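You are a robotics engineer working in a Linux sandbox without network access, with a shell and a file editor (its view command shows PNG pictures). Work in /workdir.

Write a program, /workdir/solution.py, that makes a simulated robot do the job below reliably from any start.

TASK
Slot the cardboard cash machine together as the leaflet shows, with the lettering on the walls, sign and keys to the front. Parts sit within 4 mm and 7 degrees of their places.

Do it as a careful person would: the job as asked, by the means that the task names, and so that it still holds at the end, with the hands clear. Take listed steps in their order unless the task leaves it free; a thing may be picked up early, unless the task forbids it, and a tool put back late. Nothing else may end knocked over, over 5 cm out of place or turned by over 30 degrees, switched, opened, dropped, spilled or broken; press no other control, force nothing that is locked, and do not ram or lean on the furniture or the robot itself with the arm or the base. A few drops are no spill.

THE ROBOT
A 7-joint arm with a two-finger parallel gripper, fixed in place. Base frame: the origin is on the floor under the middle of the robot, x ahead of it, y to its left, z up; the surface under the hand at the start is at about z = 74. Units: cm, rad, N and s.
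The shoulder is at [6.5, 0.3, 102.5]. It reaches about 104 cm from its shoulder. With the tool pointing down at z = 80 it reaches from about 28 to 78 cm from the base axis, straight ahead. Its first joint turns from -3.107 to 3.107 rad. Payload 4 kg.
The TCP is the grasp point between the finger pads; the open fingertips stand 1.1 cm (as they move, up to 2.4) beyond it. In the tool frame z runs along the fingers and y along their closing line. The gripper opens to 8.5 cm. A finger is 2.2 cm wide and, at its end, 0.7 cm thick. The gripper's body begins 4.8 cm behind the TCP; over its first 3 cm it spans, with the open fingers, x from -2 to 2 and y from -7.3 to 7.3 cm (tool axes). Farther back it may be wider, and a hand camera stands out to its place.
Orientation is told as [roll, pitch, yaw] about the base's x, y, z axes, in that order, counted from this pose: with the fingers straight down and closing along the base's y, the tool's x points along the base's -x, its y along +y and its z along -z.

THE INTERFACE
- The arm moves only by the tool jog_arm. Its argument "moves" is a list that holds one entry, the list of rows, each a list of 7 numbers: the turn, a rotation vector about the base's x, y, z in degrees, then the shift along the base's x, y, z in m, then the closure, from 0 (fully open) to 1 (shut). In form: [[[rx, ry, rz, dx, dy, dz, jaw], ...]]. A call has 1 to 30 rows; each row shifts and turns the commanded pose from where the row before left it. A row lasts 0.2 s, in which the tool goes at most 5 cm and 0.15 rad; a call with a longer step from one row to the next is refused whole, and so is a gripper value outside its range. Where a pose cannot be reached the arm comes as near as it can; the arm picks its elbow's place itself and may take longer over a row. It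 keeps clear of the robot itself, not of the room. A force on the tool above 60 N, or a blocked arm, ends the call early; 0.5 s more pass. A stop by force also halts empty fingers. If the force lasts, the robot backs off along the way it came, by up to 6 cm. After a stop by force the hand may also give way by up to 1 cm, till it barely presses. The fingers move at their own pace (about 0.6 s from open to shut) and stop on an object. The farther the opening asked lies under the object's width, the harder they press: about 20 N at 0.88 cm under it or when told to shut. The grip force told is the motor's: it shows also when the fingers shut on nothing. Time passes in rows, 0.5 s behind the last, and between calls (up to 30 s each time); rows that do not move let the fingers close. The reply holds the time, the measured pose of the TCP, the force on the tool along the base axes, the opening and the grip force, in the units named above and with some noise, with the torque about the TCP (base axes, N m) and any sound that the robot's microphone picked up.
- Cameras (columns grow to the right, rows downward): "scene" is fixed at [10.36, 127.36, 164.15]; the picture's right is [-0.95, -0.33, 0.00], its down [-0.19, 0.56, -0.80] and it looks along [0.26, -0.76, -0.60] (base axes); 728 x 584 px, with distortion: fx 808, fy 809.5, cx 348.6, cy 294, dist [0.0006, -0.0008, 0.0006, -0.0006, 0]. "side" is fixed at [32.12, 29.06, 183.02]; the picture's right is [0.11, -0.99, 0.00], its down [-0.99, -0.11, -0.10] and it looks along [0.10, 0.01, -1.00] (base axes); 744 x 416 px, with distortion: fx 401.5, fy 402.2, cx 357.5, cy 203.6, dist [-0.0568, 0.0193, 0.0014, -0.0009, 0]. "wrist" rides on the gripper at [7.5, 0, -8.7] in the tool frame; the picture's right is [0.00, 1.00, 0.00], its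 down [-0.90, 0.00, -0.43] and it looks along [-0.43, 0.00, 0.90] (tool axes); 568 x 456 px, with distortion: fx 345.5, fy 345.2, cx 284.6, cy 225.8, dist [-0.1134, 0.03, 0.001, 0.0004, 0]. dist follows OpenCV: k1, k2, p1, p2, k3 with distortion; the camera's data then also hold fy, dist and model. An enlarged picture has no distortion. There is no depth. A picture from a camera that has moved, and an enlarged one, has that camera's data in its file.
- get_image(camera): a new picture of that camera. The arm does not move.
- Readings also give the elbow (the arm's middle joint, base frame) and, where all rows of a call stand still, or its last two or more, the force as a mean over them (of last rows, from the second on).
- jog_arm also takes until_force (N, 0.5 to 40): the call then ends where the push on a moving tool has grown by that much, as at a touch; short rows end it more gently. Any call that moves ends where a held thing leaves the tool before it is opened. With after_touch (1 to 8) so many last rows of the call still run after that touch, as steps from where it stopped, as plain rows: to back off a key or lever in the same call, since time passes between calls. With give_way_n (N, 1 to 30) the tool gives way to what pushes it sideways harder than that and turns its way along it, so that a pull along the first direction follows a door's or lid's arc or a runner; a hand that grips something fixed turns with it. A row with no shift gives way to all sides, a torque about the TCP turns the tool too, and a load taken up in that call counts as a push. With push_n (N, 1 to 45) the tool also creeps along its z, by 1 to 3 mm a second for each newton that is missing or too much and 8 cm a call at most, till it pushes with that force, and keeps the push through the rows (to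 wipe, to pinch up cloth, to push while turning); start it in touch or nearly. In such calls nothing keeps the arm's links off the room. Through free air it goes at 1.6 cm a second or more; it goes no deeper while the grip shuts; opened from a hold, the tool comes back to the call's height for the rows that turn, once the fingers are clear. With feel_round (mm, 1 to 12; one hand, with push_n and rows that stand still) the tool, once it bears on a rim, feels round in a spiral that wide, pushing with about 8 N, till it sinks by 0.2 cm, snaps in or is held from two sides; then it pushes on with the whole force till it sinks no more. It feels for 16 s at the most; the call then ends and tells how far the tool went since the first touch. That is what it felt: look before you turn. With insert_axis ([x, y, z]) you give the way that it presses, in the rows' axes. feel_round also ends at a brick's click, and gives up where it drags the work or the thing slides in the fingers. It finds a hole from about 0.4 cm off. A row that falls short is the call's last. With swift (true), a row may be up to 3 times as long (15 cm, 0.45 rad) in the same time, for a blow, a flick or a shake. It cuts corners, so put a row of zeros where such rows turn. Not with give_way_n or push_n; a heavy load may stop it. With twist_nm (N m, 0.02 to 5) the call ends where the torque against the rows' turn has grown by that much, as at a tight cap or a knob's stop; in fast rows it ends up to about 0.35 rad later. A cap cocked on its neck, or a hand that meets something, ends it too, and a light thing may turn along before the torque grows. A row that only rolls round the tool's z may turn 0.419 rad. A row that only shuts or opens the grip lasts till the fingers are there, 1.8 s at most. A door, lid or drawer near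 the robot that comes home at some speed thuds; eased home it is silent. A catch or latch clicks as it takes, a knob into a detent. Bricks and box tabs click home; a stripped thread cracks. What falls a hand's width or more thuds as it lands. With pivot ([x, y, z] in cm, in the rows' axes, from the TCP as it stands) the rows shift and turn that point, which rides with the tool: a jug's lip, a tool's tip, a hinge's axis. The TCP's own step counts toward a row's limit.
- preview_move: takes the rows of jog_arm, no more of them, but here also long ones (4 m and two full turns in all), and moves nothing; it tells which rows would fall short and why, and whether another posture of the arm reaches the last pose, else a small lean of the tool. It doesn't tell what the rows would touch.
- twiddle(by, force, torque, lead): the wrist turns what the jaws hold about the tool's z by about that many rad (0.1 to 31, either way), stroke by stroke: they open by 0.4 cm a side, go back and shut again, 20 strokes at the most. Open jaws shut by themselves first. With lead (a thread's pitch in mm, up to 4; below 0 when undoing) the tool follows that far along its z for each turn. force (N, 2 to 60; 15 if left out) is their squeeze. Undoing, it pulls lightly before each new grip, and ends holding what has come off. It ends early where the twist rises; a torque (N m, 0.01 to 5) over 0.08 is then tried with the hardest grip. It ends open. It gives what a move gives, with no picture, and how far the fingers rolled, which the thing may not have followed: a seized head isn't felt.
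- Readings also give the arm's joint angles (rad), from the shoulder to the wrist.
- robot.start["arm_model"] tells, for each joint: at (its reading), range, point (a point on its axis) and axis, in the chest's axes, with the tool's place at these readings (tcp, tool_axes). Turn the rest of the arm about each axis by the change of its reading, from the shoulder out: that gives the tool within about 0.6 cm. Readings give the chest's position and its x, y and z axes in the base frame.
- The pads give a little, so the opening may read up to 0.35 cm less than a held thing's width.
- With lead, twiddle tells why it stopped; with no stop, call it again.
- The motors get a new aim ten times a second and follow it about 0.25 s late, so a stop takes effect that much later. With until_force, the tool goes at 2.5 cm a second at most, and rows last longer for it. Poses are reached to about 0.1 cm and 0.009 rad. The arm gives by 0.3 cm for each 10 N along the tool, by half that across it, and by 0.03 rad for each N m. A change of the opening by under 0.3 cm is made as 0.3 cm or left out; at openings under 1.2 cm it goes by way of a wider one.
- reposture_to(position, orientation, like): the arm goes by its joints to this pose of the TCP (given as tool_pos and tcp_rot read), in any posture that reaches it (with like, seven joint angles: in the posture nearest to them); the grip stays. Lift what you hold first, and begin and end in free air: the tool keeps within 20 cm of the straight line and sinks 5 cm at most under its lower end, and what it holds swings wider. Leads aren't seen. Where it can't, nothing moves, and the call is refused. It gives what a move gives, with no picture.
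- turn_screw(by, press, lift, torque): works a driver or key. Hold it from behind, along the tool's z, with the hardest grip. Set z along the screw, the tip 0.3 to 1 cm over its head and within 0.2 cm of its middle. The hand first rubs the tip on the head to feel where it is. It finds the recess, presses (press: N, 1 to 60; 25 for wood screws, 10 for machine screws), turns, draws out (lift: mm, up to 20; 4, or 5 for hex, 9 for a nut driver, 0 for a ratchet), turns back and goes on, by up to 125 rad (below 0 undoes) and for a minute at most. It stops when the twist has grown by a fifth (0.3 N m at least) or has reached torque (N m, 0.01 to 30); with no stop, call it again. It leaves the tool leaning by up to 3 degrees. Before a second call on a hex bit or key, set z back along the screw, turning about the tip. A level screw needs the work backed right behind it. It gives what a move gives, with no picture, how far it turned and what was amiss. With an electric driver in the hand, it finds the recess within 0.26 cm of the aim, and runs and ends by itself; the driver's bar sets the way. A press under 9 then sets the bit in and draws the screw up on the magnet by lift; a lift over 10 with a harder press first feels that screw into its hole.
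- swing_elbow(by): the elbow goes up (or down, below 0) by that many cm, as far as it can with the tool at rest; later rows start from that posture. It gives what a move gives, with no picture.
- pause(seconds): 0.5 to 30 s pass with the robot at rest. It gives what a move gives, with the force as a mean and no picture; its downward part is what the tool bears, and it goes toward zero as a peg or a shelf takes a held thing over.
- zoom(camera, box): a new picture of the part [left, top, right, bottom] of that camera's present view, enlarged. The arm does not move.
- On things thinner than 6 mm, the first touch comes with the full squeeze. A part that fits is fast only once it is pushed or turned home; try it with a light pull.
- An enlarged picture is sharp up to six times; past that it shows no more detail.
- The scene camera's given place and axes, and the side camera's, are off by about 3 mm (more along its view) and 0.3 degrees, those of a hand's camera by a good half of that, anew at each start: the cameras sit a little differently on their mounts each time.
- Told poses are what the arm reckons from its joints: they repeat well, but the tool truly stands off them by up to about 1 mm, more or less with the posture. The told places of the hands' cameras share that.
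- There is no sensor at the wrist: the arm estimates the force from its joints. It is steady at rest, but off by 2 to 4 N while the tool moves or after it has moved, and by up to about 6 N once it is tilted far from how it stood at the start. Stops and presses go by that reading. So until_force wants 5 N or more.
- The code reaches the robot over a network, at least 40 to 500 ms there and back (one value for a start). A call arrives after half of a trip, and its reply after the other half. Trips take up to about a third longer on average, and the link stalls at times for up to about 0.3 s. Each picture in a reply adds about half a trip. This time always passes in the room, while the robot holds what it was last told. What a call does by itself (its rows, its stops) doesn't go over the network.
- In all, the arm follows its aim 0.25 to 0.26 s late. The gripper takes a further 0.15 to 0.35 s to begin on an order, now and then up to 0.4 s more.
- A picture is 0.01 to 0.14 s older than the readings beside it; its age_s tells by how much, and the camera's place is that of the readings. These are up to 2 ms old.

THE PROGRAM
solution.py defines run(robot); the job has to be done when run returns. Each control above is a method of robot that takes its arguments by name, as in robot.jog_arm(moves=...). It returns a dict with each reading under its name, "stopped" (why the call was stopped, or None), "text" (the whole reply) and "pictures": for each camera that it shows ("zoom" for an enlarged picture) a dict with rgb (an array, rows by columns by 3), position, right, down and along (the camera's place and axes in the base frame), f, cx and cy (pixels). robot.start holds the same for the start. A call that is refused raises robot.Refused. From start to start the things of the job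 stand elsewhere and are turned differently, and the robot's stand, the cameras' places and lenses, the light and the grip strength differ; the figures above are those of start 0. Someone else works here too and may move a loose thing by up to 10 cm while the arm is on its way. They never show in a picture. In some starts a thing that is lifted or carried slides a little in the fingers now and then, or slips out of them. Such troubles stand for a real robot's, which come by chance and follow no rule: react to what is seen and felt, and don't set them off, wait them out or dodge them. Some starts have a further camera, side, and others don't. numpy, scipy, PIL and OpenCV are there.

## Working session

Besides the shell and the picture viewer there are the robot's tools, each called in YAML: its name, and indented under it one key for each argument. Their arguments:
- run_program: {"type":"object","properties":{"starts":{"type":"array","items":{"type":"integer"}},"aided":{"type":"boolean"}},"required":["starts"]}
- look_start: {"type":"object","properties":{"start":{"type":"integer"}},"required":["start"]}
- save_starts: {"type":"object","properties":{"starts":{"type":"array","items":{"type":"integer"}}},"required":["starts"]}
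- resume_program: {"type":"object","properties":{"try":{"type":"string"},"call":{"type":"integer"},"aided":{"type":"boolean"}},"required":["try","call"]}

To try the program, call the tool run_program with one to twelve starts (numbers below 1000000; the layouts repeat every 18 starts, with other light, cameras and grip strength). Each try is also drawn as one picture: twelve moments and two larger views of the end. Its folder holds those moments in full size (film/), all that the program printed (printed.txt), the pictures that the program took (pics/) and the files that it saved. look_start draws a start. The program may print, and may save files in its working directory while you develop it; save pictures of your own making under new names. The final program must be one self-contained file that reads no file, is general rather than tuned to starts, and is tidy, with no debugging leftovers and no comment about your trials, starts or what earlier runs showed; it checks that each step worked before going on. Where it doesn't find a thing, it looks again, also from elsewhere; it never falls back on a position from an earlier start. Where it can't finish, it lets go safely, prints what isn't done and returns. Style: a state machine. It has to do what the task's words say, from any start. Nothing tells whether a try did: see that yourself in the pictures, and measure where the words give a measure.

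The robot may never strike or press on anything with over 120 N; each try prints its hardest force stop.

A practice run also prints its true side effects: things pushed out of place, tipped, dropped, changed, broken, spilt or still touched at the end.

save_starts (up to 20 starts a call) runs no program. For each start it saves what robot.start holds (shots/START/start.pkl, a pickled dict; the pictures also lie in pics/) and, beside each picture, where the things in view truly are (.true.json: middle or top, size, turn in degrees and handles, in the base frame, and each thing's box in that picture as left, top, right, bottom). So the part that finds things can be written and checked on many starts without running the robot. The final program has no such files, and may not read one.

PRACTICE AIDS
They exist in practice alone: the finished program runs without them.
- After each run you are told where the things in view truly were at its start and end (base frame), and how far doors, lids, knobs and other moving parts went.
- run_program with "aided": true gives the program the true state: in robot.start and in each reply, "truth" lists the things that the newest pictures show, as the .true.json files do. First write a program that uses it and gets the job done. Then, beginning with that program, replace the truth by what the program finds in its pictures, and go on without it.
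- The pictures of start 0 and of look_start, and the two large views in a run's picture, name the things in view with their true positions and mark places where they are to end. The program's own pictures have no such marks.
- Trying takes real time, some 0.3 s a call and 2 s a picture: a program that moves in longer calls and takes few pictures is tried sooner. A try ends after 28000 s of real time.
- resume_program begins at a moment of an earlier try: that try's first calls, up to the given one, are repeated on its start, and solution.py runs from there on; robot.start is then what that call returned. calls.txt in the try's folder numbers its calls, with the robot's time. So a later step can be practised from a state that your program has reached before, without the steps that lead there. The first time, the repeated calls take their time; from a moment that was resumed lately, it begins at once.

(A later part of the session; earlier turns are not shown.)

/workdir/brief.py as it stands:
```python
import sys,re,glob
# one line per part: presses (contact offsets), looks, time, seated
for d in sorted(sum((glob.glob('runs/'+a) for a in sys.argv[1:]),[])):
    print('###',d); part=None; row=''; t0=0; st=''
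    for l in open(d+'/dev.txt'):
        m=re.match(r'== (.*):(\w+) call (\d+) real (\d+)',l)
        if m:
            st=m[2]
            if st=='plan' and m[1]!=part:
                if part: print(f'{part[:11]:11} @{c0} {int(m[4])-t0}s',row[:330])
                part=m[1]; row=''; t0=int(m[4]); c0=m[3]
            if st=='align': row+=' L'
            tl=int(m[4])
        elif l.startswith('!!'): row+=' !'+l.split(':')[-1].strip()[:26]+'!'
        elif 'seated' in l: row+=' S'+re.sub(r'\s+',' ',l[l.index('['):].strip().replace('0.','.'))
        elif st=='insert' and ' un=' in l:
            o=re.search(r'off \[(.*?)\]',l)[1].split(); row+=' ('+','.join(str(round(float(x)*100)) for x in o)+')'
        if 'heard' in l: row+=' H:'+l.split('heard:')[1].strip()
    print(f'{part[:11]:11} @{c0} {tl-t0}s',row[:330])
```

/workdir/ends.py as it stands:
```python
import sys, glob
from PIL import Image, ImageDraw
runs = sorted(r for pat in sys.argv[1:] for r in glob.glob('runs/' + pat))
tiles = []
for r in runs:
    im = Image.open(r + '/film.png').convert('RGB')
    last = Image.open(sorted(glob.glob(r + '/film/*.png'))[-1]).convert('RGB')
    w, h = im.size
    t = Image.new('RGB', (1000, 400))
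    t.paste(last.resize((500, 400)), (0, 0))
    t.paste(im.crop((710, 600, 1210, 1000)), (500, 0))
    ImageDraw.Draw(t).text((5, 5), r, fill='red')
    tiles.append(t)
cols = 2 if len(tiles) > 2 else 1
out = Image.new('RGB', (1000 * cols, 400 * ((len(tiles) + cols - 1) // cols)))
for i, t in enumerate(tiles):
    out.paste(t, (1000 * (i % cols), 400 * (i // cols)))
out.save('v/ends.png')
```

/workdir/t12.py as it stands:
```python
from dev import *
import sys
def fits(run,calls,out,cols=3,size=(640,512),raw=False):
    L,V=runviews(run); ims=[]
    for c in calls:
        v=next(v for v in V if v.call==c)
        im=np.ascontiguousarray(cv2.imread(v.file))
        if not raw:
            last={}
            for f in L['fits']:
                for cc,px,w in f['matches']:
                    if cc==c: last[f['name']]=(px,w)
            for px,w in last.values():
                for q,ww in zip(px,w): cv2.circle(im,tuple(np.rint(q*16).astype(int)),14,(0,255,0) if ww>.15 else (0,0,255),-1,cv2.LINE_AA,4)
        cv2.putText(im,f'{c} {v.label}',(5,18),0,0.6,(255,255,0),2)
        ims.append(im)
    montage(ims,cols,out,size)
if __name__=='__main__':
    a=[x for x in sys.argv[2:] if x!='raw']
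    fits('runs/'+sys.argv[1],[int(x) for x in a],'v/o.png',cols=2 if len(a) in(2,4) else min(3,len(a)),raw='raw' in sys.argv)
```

run_program:
  starts: [72,73,74,76,77,81,83,87]

```text
start 72: the program ran to its end; ended at 708 s after 466 calls; force stops 0; side effects: none; picture: runs/027_start72/film.png
truly, at the start (base frame, cm): yellow motor middle [34.4, 25.8, 75.7], turned 2.0 degrees; red battery middle [34.0, -4.7, 77.2], turned -123.0 degrees; card sleeve middle [34.4, 4.8, 77.5], turned 61.0 degrees; white receipt roll middle [34.0, 9.9, 76.3], turned -178.0 degrees; roller bearer middle [40.0, 58.5, 77.4], turned 0.0 degrees; roller bearer middle [40.0, 54.3, 77.4], turned 0.0 degrees; note roller middle [37.0, 46.5, 76.3], turned 0.0 degrees; note roller middle [42.0, 46.5, 76.3], turned 0.0 degrees; play money bundle middle [36.6, 33.0, 75.4], turned 117.0 degrees; side wall middle [43.0, 67.5, 82.9], turned 0.0 degrees; side wall middle [43.0, 63.0, 82.9], turned 0.0 degrees; front wall middle [55.0, 0.0, 77.8], turned -90.0 degrees; back wall middle [65.0, 0.0, 81.8], turned -90.0 degrees; screen panel middle [60.0, 0.0, 78.8], turned -90.0 degrees; deck panel middle [60.8, 57.5, 77.0], turned -90.0 degrees; key block middle [33.3, 18.5, 75.4], turned -102.0 degrees
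truly, at the end (base frame, cm): yellow motor middle [52.2, 26.0, 76.9], turned 0.0 degrees; red battery middle [59.5, 25.1, 78.4], turned -90.0 degrees; card sleeve middle [52.3, 22.7, 78.7], turned 90.0 degrees; white receipt roll middle [59.8, 32.0, 78.1], turned 2.0 degrees; roller bearer middle [52.9, 35.8, 78.0], turned 0.0 degrees; roller bearer middle [52.9, 28.7, 78.0], turned 0.0 degrees; note roller middle [55.1, 32.3, 79.0], turned 180.0 degrees; note roller middle [50.7, 32.4, 79.0], turned -180.0 degrees; play money bundle middle [53.1, 32.3, 80.5], turned -90.0 degrees; side wall middle [55.1, 37.5, 83.5], turned 0.0 degrees; side wall middle [55.0, 20.5, 83.5], turned 0.0 degrees; front wall middle [48.5, 29.0, 79.6], turned -90.0 degrees; back wall middle [61.7, 28.9, 83.6], turned -90.0 degrees; screen panel middle [58.1, 29.0, 86.6], turned -90.0 degrees; deck panel middle [51.9, 29.0, 83.6], turned -90.0 degrees; key block middle [52.1, 29.6, 83.5], turned -90.0 degrees
right side wall: it does not sit in its place
fitted 19 sim 708.0 real 1383

start 73: the program ran to its end; ended at 893 s after 521 calls; force stops 0; side effects: none; picture: runs/027_start73/film.png
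truly, at the start (base frame, cm): yellow motor middle [37.4, 16.1, 75.7], turned 36.0 degrees; red battery middle [41.9, -16.3, 74.8], turned 25.0 degrees; card sleeve middle [39.5, 2.5, 77.5], turned -90.0 degrees; white receipt roll middle [36.6, 7.9, 76.3], turned 62.0 degrees; roller bearer middle [40.0, 58.5, 77.4], turned 0.0 degrees; roller bearer middle [40.0, 54.3, 77.4], turned 0.0 degrees; note roller middle [37.0, 46.5, 76.3], turned 0.0 degrees; note roller middle [42.0, 46.5, 76.3], turned 0.0 degrees; play money bundle middle [36.8, 36.2, 75.4], turned -88.0 degrees; side wall middle [43.0, 67.5, 82.9], turned 0.0 degrees; side wall middle [43.0, 63.0, 82.9], turned 0.0 degrees; front wall middle [55.0, 0.0, 77.8], turned -90.0 degrees; back wall middle [65.0, 0.0, 81.8], turned -90.0 degrees; screen panel middle [60.0, 0.0, 78.8], turned -90.0 degrees; deck panel middle [60.8, 57.5, 77.0], turned -90.0 degrees; key block middle [35.2, 26.3, 75.4], turned 167.0 degrees
truly, at the end (base frame, cm): yellow motor middle [52.2, 25.9, 76.9], turned 0.0 degrees; red battery middle [59.5, 25.0, 78.4], turned 90.0 degrees; card sleeve middle [52.3, 22.7, 78.7], turned -90.0 degrees; white receipt roll middle [59.9, 32.0, 78.1], turned 78.0 degrees; roller bearer middle [52.9, 35.9, 78.0], turned 0.0 degrees; roller bearer middle [52.9, 28.7, 78.0], turned 0.0 degrees; note roller middle [55.1, 32.4, 79.0], turned 180.0 degrees; note roller middle [50.7, 32.5, 79.0], turned 0.0 degrees; play money bundle middle [53.1, 32.4, 80.5], turned -90.0 degrees; side wall middle [55.1, 37.6, 83.5], turned 0.0 degrees; side wall middle [55.1, 20.6, 83.5], turned 0.0 degrees; front wall middle [48.5, 29.1, 79.6], turned -90.0 degrees; back wall middle [61.6, 29.0, 83.6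], turned -90.0 degrees; screen panel middle [58.1, 29.1, 86.6], turned -90.0 degrees; deck panel middle [52.0, 29.1, 83.6], turned -90.0 degrees; key block middle [52.2, 29.5, 83.5], turned -90.0 degrees
battery: the battery is not where it was
battery: the battery is not where it was
battery: the battery is not where it was
fitted 19 sim 892.6 real 1678

start 74: the program ran to its end; ended at 875 s after 476 calls; force stops 0; side effects: none; picture: runs/027_start74/film.png
truly, at the start (base frame, cm): yellow motor middle [34.2, 6.4, 75.7], turned 127.0 degrees; red battery middle [42.3, -13.2, 77.2], turned -66.0 degrees; card sleeve middle [39.8, 0.0, 77.5], turned -96.0 degrees; white receipt roll middle [32.3, -10.7, 75.5], turned 140.0 degrees; roller bearer middle [40.0, 53.5, 77.4], turned 0.0 degrees; roller bearer middle [40.0, 49.3, 77.4], turned 0.0 degrees; note roller middle [37.0, 41.5, 76.3], turned 0.0 degrees; note roller middle [42.0, 41.5, 76.3], turned 0.0 degrees; play money bundle middle [34.9, 31.5, 75.4], turned 72.0 degrees; side wall middle [43.0, 62.5, 82.9], turned 0.0 degrees; side wall middle [43.0, 58.0, 82.9], turned 0.0 degrees; front wall middle [55.0, -5.0, 77.8], turned -90.0 degrees; back wall middle [65.0, -5.0, 81.8], turned -90.0 degrees; screen panel middle [60.0, -5.0, 78.8], turned -90.0 degrees; deck panel middle [60.8, 52.5, 77.0], turned -90.0 degrees; key block middle [39.0, 19.5, 75.4], turned -90.0 degrees
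truly, at the end (base frame, cm): yellow motor middle [52.3, 21.0, 76.9], turned 0.0 degrees; red battery middle [59.6, 20.0, 78.4], turned 91.0 degrees; card sleeve middle [52.3, 17.8, 78.7], turned -90.0 degrees; white receipt roll middle [59.9, 27.1, 78.1], turned 118.0 degrees; roller bearer middle [52.9, 30.9, 78.0], turned 0.0 degrees; roller bearer middle [52.9, 23.7, 78.0], turned 0.0 degrees; note roller middle [55.1, 27.4, 79.0], turned 180.0 degrees; note roller middle [50.7, 27.5, 79.0], turned 180.0 degrees; play money bundle middle [53.1, 27.3, 80.5], turned -90.0 degrees; side wall middle [55.1, 32.6, 83.5], turned 0.0 degrees; side wall middle [55.0, 15.6, 83.5], turned 0.0 degrees; front wall middle [48.5, 24.1, 79.6], turned -90.0 degrees; back wall middle [61.7, 24.1, 83.6], turned -90.0 degrees; screen panel middle [58.0, 24.1, 86.6], turned -90.0 degrees; deck panel middle [51.9, 24.2, 83.6], turned -90.0 degrees; key block middle [52.1, 24.7, 83.5], turned -90.0 degrees
right side wall: it does not sit in its place
fitted 19 sim 874.9 real 1602

start 76: the program ran to its end; ended at 781 s after 434 calls; force stops 0; side effects: none; picture: runs/027_start76/film.png
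truly, at the start (base frame, cm): yellow motor middle [32.5, 40.7, 75.4], turned 94.0 degrees; red battery middle [37.0, 19.1, 77.2], turned -10.0 degrees; card sleeve middle [34.8, 6.9, 77.5], turned -124.0 degrees; white receipt roll middle [35.3, -3.4, 76.3], turned 126.0 degrees; roller bearer middle [40.0, 63.5, 77.4], turned 0.0 degrees; roller bearer middle [40.0, 59.3, 77.4], turned 0.0 degrees; note roller middle [37.0, 51.5, 76.3], turned 0.0 degrees; note roller middle [42.0, 51.5, 76.3], turned 0.0 degrees; play money bundle middle [40.1, 41.0, 75.4], turned -9.0 degrees; side wall middle [43.0, 72.5, 82.9], turned 0.0 degrees; side wall middle [43.0, 68.0, 82.9], turned 0.0 degrees; front wall middle [55.0, 5.0, 77.8], turned -90.0 degrees; back wall middle [65.0, 5.0, 81.8], turned -90.0 degrees; screen panel middle [60.0, 5.0, 78.8], turned -90.0 degrees; deck panel middle [60.8, 62.5, 77.0], turned -90.0 degrees; key block middle [35.5, 29.7, 75.4], turned -142.0 degrees
truly, at the end (base frame, cm): yellow motor middle [52.3, 30.9, 76.9], turned 0.0 degrees; red battery middle [59.6, 30.1, 78.4], turned 90.0 degrees; card sleeve middle [52.3, 27.7, 78.7], turned -90.0 degrees; white receipt roll middle [59.8, 37.1, 78.1], turned -25.0 degrees; roller bearer middle [52.8, 40.9, 78.0], turned 0.0 degrees; roller bearer middle [52.8, 33.7, 78.0], turned 0.0 degrees; note roller middle [55.1, 37.4, 79.0], turned -180.0 degrees; note roller middle [50.7, 37.4, 79.0], turned -180.0 degrees; play money bundle middle [53.1, 37.3, 80.5], turned 90.0 degrees; side wall middle [55.1, 42.6, 83.5], turned 0.0 degrees; side wall middle [55.1, 25.5, 83.5], turned 0.0 degrees; front wall middle [48.5, 34.1, 79.6], turned -90.0 degrees; back wall middle [61.6,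 34.1, 83.6], turned -90.0 degrees; screen panel middle [58.1, 34.0, 86.6], turned -90.0 degrees; deck panel middle [52.0, 34.1, 83.6], turned -90.0 degrees; key block middle [52.2, 34.6, 83.5], turned -90.0 degrees
fitted 19 sim 781.1 real 1375

start 77: the program ran to its end; ended at 649 s after 436 calls; force stops 0; side effects: none; picture: runs/027_start77/film.png
truly, at the start (base frame, cm): yellow motor middle [34.2, -9.5, 75.7], turned 179.0 degrees; red battery middle [36.4, 9.3, 77.2], turned 77.0 degrees; card sleeve middle [36.8, 2.0, 77.5], turned -5.0 degrees; white receipt roll middle [32.0, 7.7, 75.5], turned 74.0 degrees; roller bearer middle [40.0, 58.5, 77.4], turned 0.0 degrees; roller bearer middle [40.0, 54.3, 77.4], turned 0.0 degrees; note roller middle [37.0, 46.5, 76.3], turned 0.0 degrees; note roller middle [42.0, 46.5, 76.3], turned 0.0 degrees; play money bundle middle [35.6, 34.7, 75.4], turned 74.0 degrees; side wall middle [43.0, 67.5, 82.9], turned 0.0 degrees; side wall middle [43.0, 63.0, 82.9], turned 0.0 degrees; front wall middle [55.0, 0.0, 77.8], turned -90.0 degrees; back wall middle [65.0, 0.0, 81.8], turned -90.0 degrees; screen panel middle [60.0, 0.0, 78.8], turned -90.0 degrees; deck panel middle [60.8, 57.5, 77.0], turned -90.0 degrees; key block middle [32.5, 17.4, 75.2], turned 111.0 degrees
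truly, at the end (base frame, cm): yellow motor middle [52.3, 26.0, 76.9], turned 0.0 degrees; red battery middle [59.6, 25.1, 78.4], turned 90.0 degrees; card sleeve middle [52.3, 22.7, 78.7], turned -90.0 degrees; white receipt roll middle [59.9, 32.0, 78.1], turned -12.0 degrees; roller bearer middle [52.8, 35.9, 78.0], turned 0.0 degrees; roller bearer middle [52.9, 28.7, 78.0], turned 0.0 degrees; note roller middle [55.1, 32.4, 79.0], turned -179.0 degrees; note roller middle [50.7, 32.4, 79.0], turned -180.0 degrees; play money bundle middle [53.1, 32.3, 80.5], turned -90.0 degrees; side wall middle [55.1, 37.6, 83.5], turned 0.0 degrees; side wall middle [55.0, 20.5, 83.5], turned 0.0 degrees; front wall middle [48.5, 29.0, 79.6], turned -90.0 degrees; back wall middle [61.7, 29.1, 83.6], turned -90.0 degrees; screen panel middle [58.0, 29.1, 86.6], turned -90.0 degrees; deck panel middle [51.9, 29.0, 83.6], turned -90.0 degrees; key block middle [52.0, 29.6, 83.5], turned -90.0 degrees
fitted 19 sim 648.5 real 1232

start 81: the program ran to its end; ended at 784 s after 508 calls; force stops 0; side effects: none; picture: runs/027_start81/film.png
truly, at the start (base frame, cm): yellow motor middle [33.6, -6.3, 75.7], turned -171.0 degrees; red battery middle [40.6, 4.2, 77.2], turned 52.0 degrees; card sleeve middle [40.1, -11.0, 77.5], turned 165.0 degrees; white receipt roll middle [35.5, 7.4, 76.3], turned -56.0 degrees; roller bearer middle [40.0, 58.5, 77.4], turned 0.0 degrees; roller bearer middle [40.0, 54.3, 77.4], turned 0.0 degrees; note roller middle [37.0, 46.5, 76.3], turned 0.0 degrees; note roller middle [42.0, 46.5, 76.3], turned 0.0 degrees; play money bundle middle [35.0, 34.8, 75.4], turned -79.0 degrees; side wall middle [43.0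, 67.5, 82.9], turned 0.0 degrees; side wall middle [43.0, 63.0, 82.9], turned 0.0 degrees; front wall middle [55.0, 0.0, 77.8], turned -90.0 degrees; back wall middle [65.0, 0.0, 81.8], turned -90.0 degrees; screen panel middle [60.0, 0.0, 78.8], turned -90.0 degrees; deck panel middle [60.8, 57.5, 77.0], turned -90.0 degrees; key block middle [36.8, 25.4, 75.4], turned -81.0 degrees
truly, at the end (base frame, cm): yellow motor middle [52.3, 25.9, 76.9], turned 0.0 degrees; red battery middle [59.5, 25.0, 78.4], turned -90.0 degrees; card sleeve middle [52.3, 22.6, 78.7], turned -90.0 degrees; white receipt roll middle [59.9, 32.1, 78.1], turned 93.0 degrees; roller bearer middle [52.9, 35.8, 78.0], turned 0.0 degrees; roller bearer middle [52.9, 28.6, 78.0], turned 0.0 degrees; note roller middle [55.1, 32.2, 79.0], turned 180.0 degrees; note roller middle [50.7, 32.2, 79.0], turned -180.0 degrees; play money bundle middle [53.2, 32.2, 80.5], turned 90.0 degrees; side wall middle [55.1, 37.5, 83.5], turned 0.0 degrees; side wall middle [55.1, 20.5, 83.5], turned 0.0 degrees; front wall middle [48.5, 29.0, 79.6], turned -90.0 degrees; back wall middle [61.7, 29.0, 83.6], turned -90.0 degrees; screen panel middle [58.1, 29.0, 86.6], turned -90.0 degrees; deck panel middle [52.0, 29.0, 83.6], turned -90.0 degrees; key block middle [52.2, 29.4, 83.5], turned -90.0 degrees
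front wall: a side wall leans
fitted 19 sim 784.4 real 1521

start 83: the program ran to its end; ended at 685 s after 441 calls; force stops 0; side effects: none; picture: runs/027_start83/film.png
truly, at the start (base frame, cm): yellow motor middle [38.1, -5.0, 75.7], turned 59.0 degrees; red battery middle [41.8, 23.9, 77.2], turned 10.0 degrees; card sleeve middle [48.1, -8.0, 77.3], turned -3.0 degrees; white receipt roll middle [37.2, 7.2, 75.5], turned -6.0 degrees; roller bearer middle [45.0, 63.5, 77.4], turned 0.0 degrees; roller bearer middle [45.0, 59.3, 77.4], turned 0.0 degrees; note roller middle [42.0, 51.5, 76.3], turned 0.0 degrees; note roller middle [47.0, 51.5, 76.3], turned 0.0 degrees; play money bundle middle [43.4, 41.1, 75.4], turned 171.0 degrees; side wall middle [48.0, 72.5, 82.9], turned 0.0 degrees; side wall middle [48.0, 68.0, 82.9], turned 0.0 degrees; front wall middle [60.0, 5.0, 77.8], turned -90.0 degrees; back wall middle [70.0, 5.0, 81.8], turned -90.0 degrees; screen panel middle [65.0, 5.0, 78.8], turned -90.0 degrees; deck panel middle [65.8, 62.5, 77.0], turned -90.0 degrees; key block middle [44.0, 29.5, 75.4], turned -90.0 degrees
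truly, at the end (base frame, cm): yellow motor middle [57.1, 31.0, 76.9], turned 0.0 degrees; red battery middle [64.5, 30.0, 78.4], turned -91.0 degrees; card sleeve middle [57.2, 27.8, 78.7], turned 90.0 degrees; white receipt roll middle [64.8, 37.1, 78.1], turned -73.0 degrees; roller bearer middle [57.8, 40.9, 78.0], turned 0.0 degrees; roller bearer middle [57.8, 33.7, 78.0], turned 0.0 degrees; note roller middle [60.0, 37.4, 79.0], turned 180.0 degrees; note roller middle [55.6, 37.4, 79.0], turned -179.0 degrees; play money bundle middle [57.9, 37.3, 80.5], turned 90.0 degrees; side wall middle [60.0, 42.6, 83.5], turned 0.0 degrees; side wall middle [60.0, 25.6, 83.5], turned 0.0 degrees; front wall middle [53.4, 34.1, 79.6], turned -90.0 degrees; back wall middle [66.5, 34.1, 83.6], turned -90.0 degrees; screen panel middle [62.9, 34.1, 86.6], turned -90.0 degrees; deck panel middle [56.8, 34.1, 83.6], turned -90.0 degrees; key block middle [57.0, 34.6, 83.5], turned -90.0 degrees
fitted 19 sim 684.8 real 1300

start 87: the program ran to its end; ended at 860 s after 449 calls; force stops 0; side effects: none; picture: runs/027_start87/film.png
truly, at the start (base frame, cm): yellow motor middle [42.4, 6.0, 75.7], turned 134.0 degrees; red battery middle [41.8, -16.6, 77.2], turned 121.0 degrees; card sleeve middle [39.4, -5.9, 77.5], turned 128.0 degrees; white receipt roll middle [35.1, 12.4, 75.1], turned -79.0 degrees; roller bearer middle [45.0, 48.5, 77.4], turned 0.0 degrees; roller bearer middle [45.0, 44.3, 77.4], turned 0.0 degrees; note roller middle [42.0, 36.5, 76.3], turned 0.0 degrees; note roller middle [47.0, 36.5, 76.3], turned 0.0 degrees; play money bundle middle [40.1, 24.2, 75.4], turned -151.0 degrees; side wall middle [48.0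, 57.5, 82.9], turned 0.0 degrees; side wall middle [48.0, 53.0, 82.9], turned 0.0 degrees; front wall middle [60.0, -10.0, 77.8], turned -90.0 degrees; back wall middle [70.0, -10.0, 81.8], turned -90.0 degrees; screen panel middle [65.0, -10.0, 78.8], turned -90.0 degrees; deck panel middle [65.8, 47.5, 77.0], turned -90.0 degrees; key block middle [44.0, 14.5, 75.4], turned -90.0 degrees
truly, at the end (base frame, cm): yellow motor middle [57.3, 15.9, 76.9], turned 0.0 degrees; red battery middle [64.6, 15.0, 78.4], turned 90.0 degrees; card sleeve middle [57.2, 12.7, 78.7], turned 90.0 degrees; white receipt roll middle [64.8, 22.0, 78.1], turned -83.0 degrees; roller bearer middle [57.9, 25.9, 78.0], turned 0.0 degrees; roller bearer middle [57.9, 18.7, 78.0], turned 0.0 degrees; note roller middle [60.1, 22.5, 79.0], turned -180.0 degrees; note roller middle [55.7, 22.3, 79.0], turned 0.0 degrees; play money bundle middle [58.1, 22.2, 80.5], turned -90.0 degrees; side wall middle [60.0, 27.5, 83.5], turned 0.0 degrees; side wall middle [60.0, 10.5, 83.5], turned 0.0 degrees; front wall middle [53.5, 19.1, 79.6], turned -90.0 degrees; back wall middle [66.6, 19.0, 83.6], turned -90.0 degrees; screen panel middle [63.0, 19.0, 86.6], turned -90.0 degrees; deck panel middle [56.9, 19.0, 83.7], turned -90.0 degrees; key block middle [57.1, 19.5, 83.5], turned -90.0 degrees
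fitted 19 sim 859.3 real 1528
```

```bash
cd /workdir; python brief.py '027*' | cut -c1-220 | grep -E '###|!|side|roof|card  |sign'; python ends.py '027*'
```

```text
### runs/027_start72
right side  @216 181s  L (-4,-9,156) (4,8,111) (11,12,105) (-6,-8,110) (-12,-9,4) !it does not sit in its pla! L (-1,-4,5) (-4,-5,5) S[-.00 -.09 -.00 .01 -.12 .11]
left side w @268 70s  L (1,-1,168) (-5,-3,12) S[-.07 -.00 .07 -.22 .04 .10]
card        @375 66s  L (-7,4,666) (8,0,182) (-5,-1,16) (-4,2,16) S[ .01 .03 -.04 -.18 -1.24 1.01]
roof        @416 51s  L (0,0,141) (2,3,-3) S[ .03 .08 -.01 -.10 .00 -.27]
sign        @435 75s  L (-1,-1,162) (4,1,-7) S[ .02 -.00 -.15 -.67 -.16 .14]
### runs/027_start73
battery     @29 343s  !the battery is not where i! !the battery is not where i! !the battery is not where i! L (-1,-5,166) (0,9,-14) L (4,4,103) (0,-6,-5) S[ -.05 -.04 -.04 -.02 -.07 -179.64]
right side  @294 97s  L (-14,0,158) (6,0,122) (-3,2,23) (-5,2,23) S[-.02 .02 -.04 .98 .36 .71]
left side w @317 82s  L (-1,-8,158) (4,5,116) (-1,-4,2) S[-.06 .03 .04 .04 .08 .15]
card        @426 74s  L (0,-11,662) (-3,-2,165) (8,6,28) (8,8,28) S[ .15 .13 .11 -.64 -.23 -.05]
roof        @468 71s  L (-1,3,156) (6,2,89) (3,-2,-4) S[ .08 -.03 .06 -.07 -.39 .09]
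sign        @489 84s  L (2,4,161) (-3,-4,-7) S[ .01 -.05 -.16 -.07 -.01 .19]
### runs/027_start74
right side  @221 200s  L (-4,-6,156) (-1,6,139) (1,7,140) (2,-10,126) (2,-10,27) (-1,-11,27) !it does not sit in its pla! L (-9,-3,43) (-9,-4,40) (-8,-4,40) S[ .03 -.09 .02 -.07 -.17 .05]
left side w @275 76s  L (-4,3,154) (-2,-1,11) S[-.14 .00 .14 .16 -.14 .44]
card        @382 108s  L (3,-3,668) (-1,8,441) (2,5,439) (-2,-11,20) (-5,-3,23) (-3,-1,23) S[ .10 .07 .19 -.01 -.97 .17]
roof        @426 52s  L (-1,2,144) (5,-2,0) S[ .07 -.13 -.03 -.09 -.13 -.03]
sign        @445 89s  L (5,-1,154) (-5,4,-14) S[-.01 -.10 -.28 -.44 -.27 -.08]
### runs/027_start76
right side  @214 84s  L (1,15,156) (1,-6,165) (-2,-6,-1) S[-.04 -.06 -.04 .79 .47 .50]
left side w @235 71s  L (3,-4,164) (-1,-2,3) S[-.09 .02 .07 .06 .16 .04]
card        @340 74s  L (-3,-7,661) (6,2,165) (1,6,21) (2,5,21) S[-.04 .08 .06 -1.08 .45 .35]
roof        @381 61s  L (-2,6,147) (0,2,-3) S[ .01 -.03 .00 .02 -.26 -.11]
sign        @402 89s  L (-10,-1,162) (7,0,-3) S[-.01 .01 -.06 .16 .98 -.23]
### runs/027_start77
right side  @218 68s  L (3,2,162) (-3,-1,6) S[ .00 -.07 .08 .12 -.22 .05]
left side w @238 66s  L (3,-8,151) (-1,-1,-11) S[ .09 -.19 -.21 1.01 1.11 .38]
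card        @343 66s  L (-15,-4,663) (2,-2,664) (5,3,174) (0,-2,19) (4,0,19) S[-.05 -.01 .09 -.18 .71 .08]
roof        @386 50s  L (-3,2,152) (3,8,-1) S[ .07 .02 .05 -.04 -.34 -.01]
sign        @405 75s  L (-6,-2,158) (5,-3,-14) S[ .02 .04 -.15 .33 .94 -.06]
### runs/027_start81
right side  @219 70s  L (-5,3,162) (3,-2,9) S[ .03 -.11 .06 .03 -.05 .13]
left side w @239 78s  L (2,2,160) (-2,0,98) (-5,-10,-1) S[-.06 -.08 .02 -.28 .40 .22]
front wall  @261 72s  L !a side wall leans! L (2,0,147) (0,10,-19)
left side w @286 81s  L (-7,-7,10) (-8,-3,-3) S[-.04 .00 -.04 -.01 .12 .28]
card        @401 68s  L (-10,-1,657) (-3,0,166) (11,4,13) S[ .10 .05 .03 -1.58 .28 .32]
roof        @442 156s  L (4,2,153) (5,-2,88) (-3,9,87) (4,-9,86) (7,-5,84) (-12,-16,86) (-18,-9,84) L (14,10,144) (18,4,79) (16,1,-3) S[ .01 .07 .05 -.08 -.21 -.06]
sign        @476 77s  L (-2,-1,166) (0,1,-4) S[-.03 .00 -.01 -.80 .78 -.42]
### runs/027_start83
right side  @221 78s  L (-1,3,159) (5,-4,3) S[-.09 -.11 .10 -.01 .05 -.05]
left side w @241 84s  L (-6,6,153) (3,-2,92) (6,-5,0) S[-.06 -.02 .06 -.04 .08 .16]
card        @351 56s  L (2,-3,669) (-6,0,185) (8,2,14) S[.06 .15 .02 .29 .07 .54]
roof        @391 48s  L (-5,-3,142) (4,-1,-8) S[ .08 -.08 .05 .05 -.46 -.09]
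sign        @410 80s  L (5,1,160) (1,-3,2) S[-.03 .03 -.03 -.64 .37 .24]
### runs/027_start87
right side  @219 72s  L (-5,-4,152) (-6,-3,6) S[ .04 -.15 .03 .35 -.16 .08]
left side w @239 77s  L (1,-8,171) (-4,2,15) S[-.11 -.00 .08 .12 .06 .46]
card        @345 79s  L (-3,-3,660) (0,5,171) (1,5,20) (4,6,19) S[ .02 .00 -.03 -2.78 -.35 .10]
roof        @386 157s  L (1,5,152) (-5,5,92) (2,9,88) (0,-13,89) (-3,-7,88) (4,-4,88) (10,3,89) L (-26,9,153) (-16,-1,-4) S[-.06 -.04 .07 -.06 -.44 -.02]
sign        @418 93s  L (3,8,161) (-2,-3,5) S[ .01 -.18 .01 .22 .39 -.22]
```

View /workdir/v/ends.png

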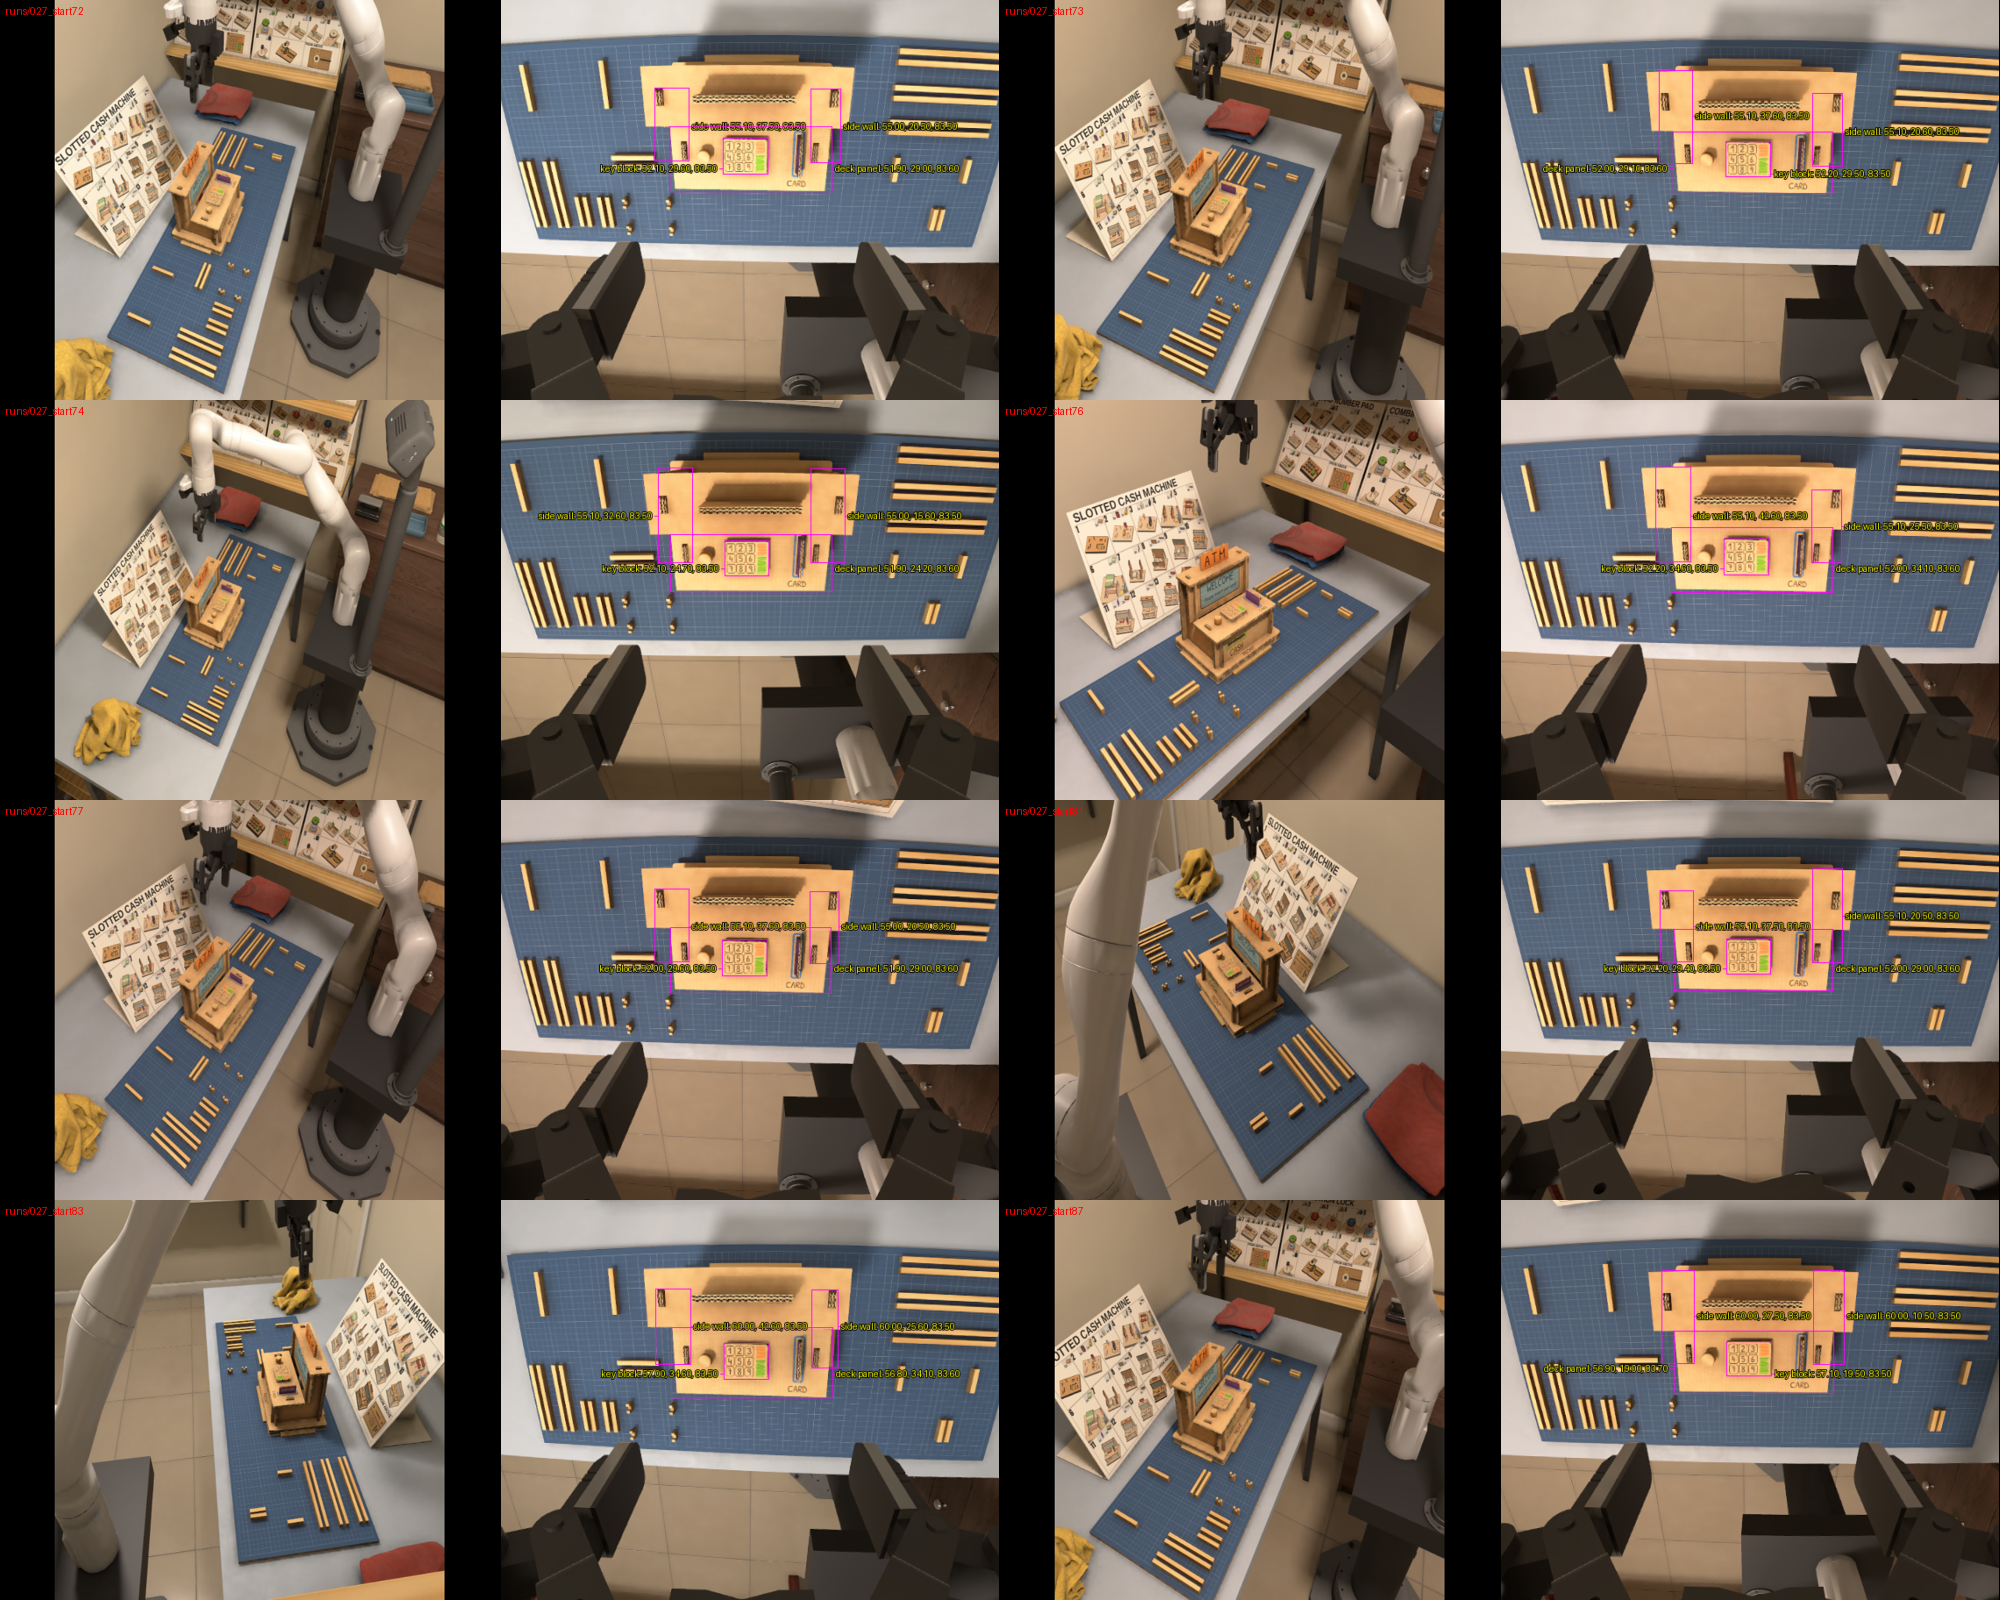

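```bash
cd /workdir && grep -nE 'find|like|!!|==|fit BATT' runs/027_start73/dev.txt | cut -c1-170 | sed -n 1,60p
```

```text
1:== :survey call 0 real 0
12:== :choose call 12 real 33 mem 142
13:== battery:scan call 12 real 33
19:     find battery 7 [-13.17 -45.43  -1.75  50.70  79.26 -50.70] [(0.92, -13.2, -45.4, -2.0), (0.92, -13.2, -45.4, -2.0), (0.81, -13.4, -44.6, -0.2)] 5s
20:     find motor 7 [-17.60 -12.87  -0.84   0.00   0.00  36.14] [(1.01, -17.6, -12.9, -0.8), (1.01, -17.6, -12.9, -0.8), (1.01, -17.6, -12.9, -0.8)] 4s
21:     find receipt roll 7 [-18.41 -21.07  -0.30  -0.00  -0.00 167.01] [(1.09, -18.4, -21.1, -0.2), (1.09, -18.4, -21.1, -0.2), (1.08, -18.4, -21.1, -0.2)] 7s
22:     find card sleeve 7 [-15.51 -26.43   0.90  -0.00  -0.00  -0.12] [(0.99, -15.5, -26.4, 0.9), (0.98, -15.5, -26.4, 0.9), (0.98, -15.5, -26.4, 0.9)] 10s
23:     find money 7 [-18.27   7.21  -1.20  -0.00   0.00   1.53] [(1.09, -18.3, 7.2, -1.2), (1.08, -18.3, 7.2, -1.2), (1.08, -18.3, 7.2, -1.2)] 8s
24:     find key block 7 [ -19.86   -2.78   -1.20    0.00    0.00 -105.07] [(1.04, -19.9, -2.8, -1.2), (1.04, -19.9, -2.8, -1.2), (1.03, -19.8, -2.8, -1.2)] 6s
25:== battery:plan call 29 real 103
45:== battery:approach call 29 real 114
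47:     fit BATTERY [32] [ 0.06  0.01 -0.15 -0.50 -0.18 -0.01] 0.92/0.63 141 sd [0.04 0.00 0.02]
48:     fit BATTERY [32] [ 0.06  0.01 -0.15 -0.51 -0.20 -0.01] 0.93/0.63 134 sd [0.04 0.00 0.02]
49:     fit BATTERY [32] [ 0.02  0.00 -0.01 -0.01 -0.10  0.00] 0.96/0.64 134 sd [0.04 0.00 0.02]
50:     like 0.10
56:!! battery: the battery is not where it was
57:== battery:recover call 33 real 144
59:== battery:choose call 34 real 147 mem 325
60:== battery:scan call 34 real 147
64:     find battery 5 [-13.15 -45.38  -1.75  50.65  79.28 -50.65] [(0.99, -13.2, -45.4, -1.7)] 3s
65:== battery:plan call 45 real 165
85:== battery:approach call 45 real 172
87:     fit BATTERY [48] [ 0.05  0.03  0.07 -0.44  0.35 -0.01] 0.85/0.58 120 sd [0.05 0.00 0.03]
88:     fit BATTERY [48] [ 0.06  0.03  0.07 -0.45  0.34 -0.01] 0.86/0.58 120 sd [0.05 0.00 0.03]
89:     fit BATTERY [48] [-0.05  0.00 -0.04 -0.02  0.34 -0.01] 0.91/0.60 139 sd [0.04 0.00 0.02]
90:     like 0.47
96:!! battery: the battery is not where it was
97:== battery:recover call 49 real 188
99:== battery:choose call 50 real 189 mem 325
100:== battery:scan call 50 real 189
104:     find battery 5 [-13.17 -45.34  -1.75  87.22 -55.62  87.22] [(0.98, -13.2, -45.3, -1.7), (0.98, -13.2, -45.3, -1.7), (0.97, -13.2, -45.3, -1.7)] 24s
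105:== battery:plan call 61 real 228
143:== battery:approach call 61 real 239
145:     fit BATTERY [64] [-0.06  0.02 -0.10  0.31  0.20 -0.00] 0.94/0.63 136 sd [0.04 0.00 0.02]
146:     fit BATTERY [64] [-0.07  0.02 -0.10  0.31  0.19 -0.00] 0.94/0.63 136 sd [0.04 0.00 0.02]
147:     fit BATTERY [64] [-0.04 -0.00  0.07  0.12  0.11  0.04] 0.94/0.63 134 sd [0.04 0.00 0.02]
148:     like 0.00
154:!! battery: the battery is not where it was
155:== battery:recover call 65 real 267
157:== battery:choose call 66 real 269 mem 390
158:== battery:scan call 66 real 269
162:     find battery 5 [-13.16 -45.33  -1.75  87.18 -55.65  87.18] [(0.98, -13.2, -45.3, -1.7), (0.96, -13.2, -45.3, -1.7), (0.96, -13.1, -45.3, -1.7)] 27s
163:== battery:plan call 77 real 310
201:== battery:approach call 77 real 322
203:     fit BATTERY [80] [-0.05 -0.01  0.10  0.42 -0.37 -0.04] 0.90/0.59 120 sd [0.05 0.00 0.03]
204:     fit BATTERY [80] [ 0.01 -0.01  0.06  0.40 -0.47 -0.02] 0.91/0.58 139 sd [0.04 0.00 0.02]
205:     fit BATTERY [80] [ 0.01  0.00 -0.01  0.01 -0.30 -0.01] 0.93/0.62 139 sd [0.04 0.00 0.02]
206:     like 0.52
212:== battery:grip call 81 real 353
218:== battery:carry call 86 real 361
221:== battery:align call 89 real 373
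224:     fit BATTERY [90, 91] [ 0.02 -0.01 -0.04 -0.00 -0.29 -0.09] 0.76/0.50 259 sd [0.03 0.00 0.02]
225:     fit BATTERY [90, 91] [ 0.01  0.02 -0.03 -0.65 -0.72 -0.06] 0.81/0.52 242 sd [0.04 0.00 0.03]
226:     fit BATTERY [90, 91] [-0.00  0.00  0.00 -0.04 -0.02 -0.01] 0.80/0.52 242 sd [0.03 0.00 0.02]
227:     fit BATTERY [90, 91] [ 0.02  0.02 -0.03 -0.67 -0.67 -0.23] 0.81/0.51 242 sd [0.04 0.00 0.03]
228:     fit BATTERY [90, 91] [-0.00  0.00  0.00  0.01 -0.04  0.10] 0.81/0.52 242 sd [0.03 0.00 0.02]
229:== battery:insert call 91 real 379
232:== battery:release call 93 real 390
235:== battery:choose call 95 real 393 mem 397
236:== battery:plan call 95 real 393
```

```bash
cd /workdir && grep -B12 -m1 '!!' runs/027_start72/dev.txt | cut -c1-150; echo; grep -B16 -m1 '!!' runs/027_start74/dev.txt | cut -c1-150; echo; grep -B10 -m1 '!!' runs/027_start81/dev.txt | cut -c1-150
```

```text
   233 jog 15 t 336.0 off [0.11 0.10 1.09] rot [-0.10 -0.08 -0.36] F [0.2, -2.6, 7.4] w 0.6 26.2 q [0.9, 0.6, 0.4, 2.0, 0.3, 0.1, -0.8] 13s 
   234 jog 10 un=8 t 337.5 off [0.11 0.12 1.05] rot [-0.11 -0.19 -0.41] F [0.0, -1.6, 1.1] w 0.6 26.4 6s stopped in row 5: the force on the tool chang
   235 jog 14 un=6 t 339.9 off [-0.06 -0.08  1.10] rot [-0.10 -0.25 -0.06] F [-0.1, -0.9, 1.1] w 0.6 26.5 8s stopped in row 9: the force on the tool c
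   236 jog 15 t 343.5 off [-0.06 -0.09  0.61] rot [ 0.24 -0.02 -0.32] F [0.6, 1.0, 0.2] w 0.6 26.5 q [0.8, 0.6, 0.4, 2.0, 0.3, 0.1, -0.8] 14s 
   237 jog 7 un=8 t 345.6 off [-0.12 -0.09  0.04] rot [ 0.04 -0.36 -0.04] F [-0.4, -0.9, 2.0] w 0.6 25.9 8s stopped in row 7: the force on the tool ch
== right side wall:release call 237 real 699
   238 jog 1 t 346.8 off [-0.18 -0.11  0.05] rot [-0.10  0.15 -0.06] F [-0.2, -1.2, 1.1] w 1.68 0.1 4s 
   239 jog 4 t 348.2 [53.33, 20.55, 87.92] F [0.7, 0.7, 0.9] w 1.68 0.1 3s 
== right side wall:verify call 239 real 706
     fit group [240] [-0.04  0.05 -0.12  0.00 -0.01 -0.12] 0.96/0.61 500 sd [0.01 0.01 0.02]
     fit group [241] [ 0.02 -0.06 -0.06 -0.31  0.14 -0.22] 0.92/0.61 262 sd [0.07 0.13 0.14]
     fit SIDE [240, 241] [-0.05 -0.31  0.06  2.91 -0.31 -0.01] 0.89/0.55 520 sd [0.01 0.01 0.03]
!! right side wall: it does not sit in its place

== right side wall:insert call 235 real 730
   236 jog 3 un=8 t 419.3 off [-0.04 -0.06  1.56] rot [-0.15  0.19  0.17] F [-0.4, 1.1, 2.3] w 0.6 37.9 5s 
   237 jog 13 un=6 t 421.2 off [-0.01  0.06  1.39] rot [-0.15  0.19  0.17] F [0.5, 0.3, 1.6] w 0.6 37.7 5s stopped in row 5: the force on the tool cha
   238 jog 15 t 425.1 off [0.07 0.07 1.37] rot [ 0.13 -0.04 -0.05] F [-1.4, -2.1, 7.9] w 0.6 38.1 q [0.5, 0.6, 0.2, 1.8, -0.1, 0.5, -0.3] 12s 
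   239 jog 12 un=8 t 426.9 off [0.01 0.07 1.40] rot [0.02 0.07 0.04] F [0.6, 0.3, 0.8] w 0.6 37.7 6s stopped in row 5: the force on the tool changed 
   240 jog 17 un=6 t 429.2 off [ 0.02 -0.10  1.26] rot [ 0.19 -0.04  0.08] F [-0.3, 0.2, 3.3] w 0.6 37.8 6s stopped in row 7: the force on the tool ch
   241 jog 15 t 433.1 off [ 0.02 -0.14  0.83] rot [-0.15  0.36  0.06] F [1.2, 0.6, 1.9] w 0.6 37.9 q [0.5, 0.6, 0.2, 1.8, -0.0, 0.5, -0.3] 12s 
   242 jog 8 un=8 t 435.4 off [ 0.02 -0.10  0.27] rot [-0.03  0.07  0.20] F [0.1, -1.1, 3.2] w 0.6 38.0 7s stopped in row 7: the force on the tool cha
   243 jog 4 un=8 t 437.3 off [-0.01 -0.11  0.27] rot [-0.03  0.07  0.09] F [-1.0, -0.8, 2.6] w 0.6 37.8 6s stopped in row 4: the force on the tool ch
== right side wall:release call 243 real 788
   244 jog 1 t 438.8 off [-0.01 -0.11  0.27] rot [-0.03  0.07  0.09] F [-0.4, -0.7, 1.4] w 1.68 0.1 4s 
   245 jog 4 t 440.5 [54.44, 15.62, 89.55] F [-0.9, -1.7, -1.4] w 1.68 0.1 2s 
== right side wall:verify call 245 real 794
     fit group [246] [ 0.08  0.11  0.01  0.01  0.06 -0.08] 0.97/0.58 500 sd [0.01 0.01 0.03]
     fit group [247] [-0.02  0.13 -0.13 -0.09 -0.01  0.04] 0.86/0.56 302 sd [0.13 0.15 0.17]
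     fit SIDE [246, 247] [-0.08  0.05  0.07 -0.14 -0.28  0.04] 0.94/0.60 463 sd [0.01 0.01 0.03]
!! right side wall: it does not sit in its place

   273 jog 15 t 405.3 off [-0.08  0.16 11.09] rot [0.66 0.24 0.25] F [0.1, 0.1, 0.2] w 0.59 38.7 q [1.0, 0.6, 0.8, 1.5, -0.5, 1.2, -1.7] 6s 
   274 jog 8 un=8 t 407.5 off [ 0.10 -0.08  7.20] rot [-0.37 -0.28  0.14] F [0.1, -0.9, 1.6] w 0.59 38.7 3s 
== front wall:align call 274 real 777
     fit group [275] [ 0.15  0.02  0.02 -0.02 -0.00 -0.14] 0.94/0.55 436 sd [0.01 0.01 0.03]
     fit group [276] [ 0.01 -0.06 -0.04 -0.09  0.07  0.11] 0.95/0.57 334 sd [0.08 0.13 0.13]
     fit FRONT [275, 276] [ 0.04 -0.03  0.00 -0.03  0.25  0.00] 0.97/0.68 267 sd [0.01 0.02 0.05]
     fit FRONT [275, 276] [ 0.03 -0.04  0.02  0.01  0.26  0.05] 0.98/0.68 268 sd [0.01 0.02 0.06]
     fit FRONT [275, 276] [ 0.00 -0.00 -0.00 -0.05  0.10 -0.05] 0.97/0.69 267 sd [0.01 0.02 0.05]
     fit SIDE [275, 276] [ 0.03 -0.03  0.04  0.29 -0.06 -0.40] 0.92/0.56 239 sd [0.01 0.01 0.03]
     fit SIDE [275, 276] [-0.02 -0.57 -0.01  4.54 -0.02  0.24] 0.99/0.67 199 sd [0.02 0.02 0.03]
!! front wall: a side wall leans
```

```bash
cd /workdir && python t12.py 027_start73 32 48 64 80 raw; cat replay.py | head -50
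```

```text
from dev import *
import io,zlib,sys
def restore(data):
    class U(pickle.Unpickler):
        def persistent_load(self,i): return {'part':lambda:PART[i[1]],'robot':lambda:None,'none':lambda:None,'rack':lambda:PART[i[1]].rack,'class':lambda:globals()[i[1]]}[i[0]]()
    j=U(io.BytesIO(zlib.decompress(data))).load(); b=j.bench
    if not hasattr(b,'leads'):
        b.fitted=set(b.fitted); b.leads=defaultdict(list,{p:v[::-1] if isinstance(v,list) else [v] for p,v in b.lost.items()}); b.doubted=defaultdict(list)
        j.shunned=defaultdict(list); j.setbacks=Counter(); j.inspected=True; j.__dict__.pop('staging')
        if j.grasp: j.grasp.gates=None; j.way=j.grasp.way
    return j
def moments(run,state,parts=None,first=False):
    """job at the beginning of each such state, with eyes that give the recorded views"""
    d='runs/'+run; L=pickle.load(open(d+'/log.pkl','rb'))
    files=sorted(f for f in glob.glob(d+'/pics/*.png') if not os.path.basename(f).startswith('000')); files.sort(key=lambda f:int(os.path.basename(f).split('_')[0]))
    S=L['states']; done=set()
    for k,(call,label,data) in enumerate(S):
        name,st=label.split(':')
        if st!=state or (parts and not any(p in name if p!='card' else p==name for p in parts)) or (first and label in done): continue
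        done.add(label)
        end=S[k+1][0] if k+1<len(S) else 1e9
        ms=[(f,m) for f,m in zip(files,L['views']) if call<m['call']<=end]
        if not ms: continue
        j=restore(data); j.views=[]; j.call=call; j.run_name=run
        for f,m in ms:
            v=View(picture(f)); v.T=m['T'].copy(); v.name=m['name']; v.call=m['call']; v.file=f
            v.hand=[(hand(round(m['width'],1),m['name']!='wrist'),m['tool'])]+(j.arm.chain.limbs(m['joints']) if m['name']!='wrist' else [])
            j.views.append(v)
        m=ms[0][1]; j.arm.tool,j.arm.width,j.arm.joints=m['tool'],m['width'],m['joints']
        j.eyes.look=lambda name,points=None,j=j: next(v for v in j.views if v.name==name)
        j.old=[f for f in L['fits'] if f['calls'] and call<f['calls'][0]<=end]
        yield j
def fmt(a): return '['+' '.join(f'{x:5.2f}' for x in a)+']'
```

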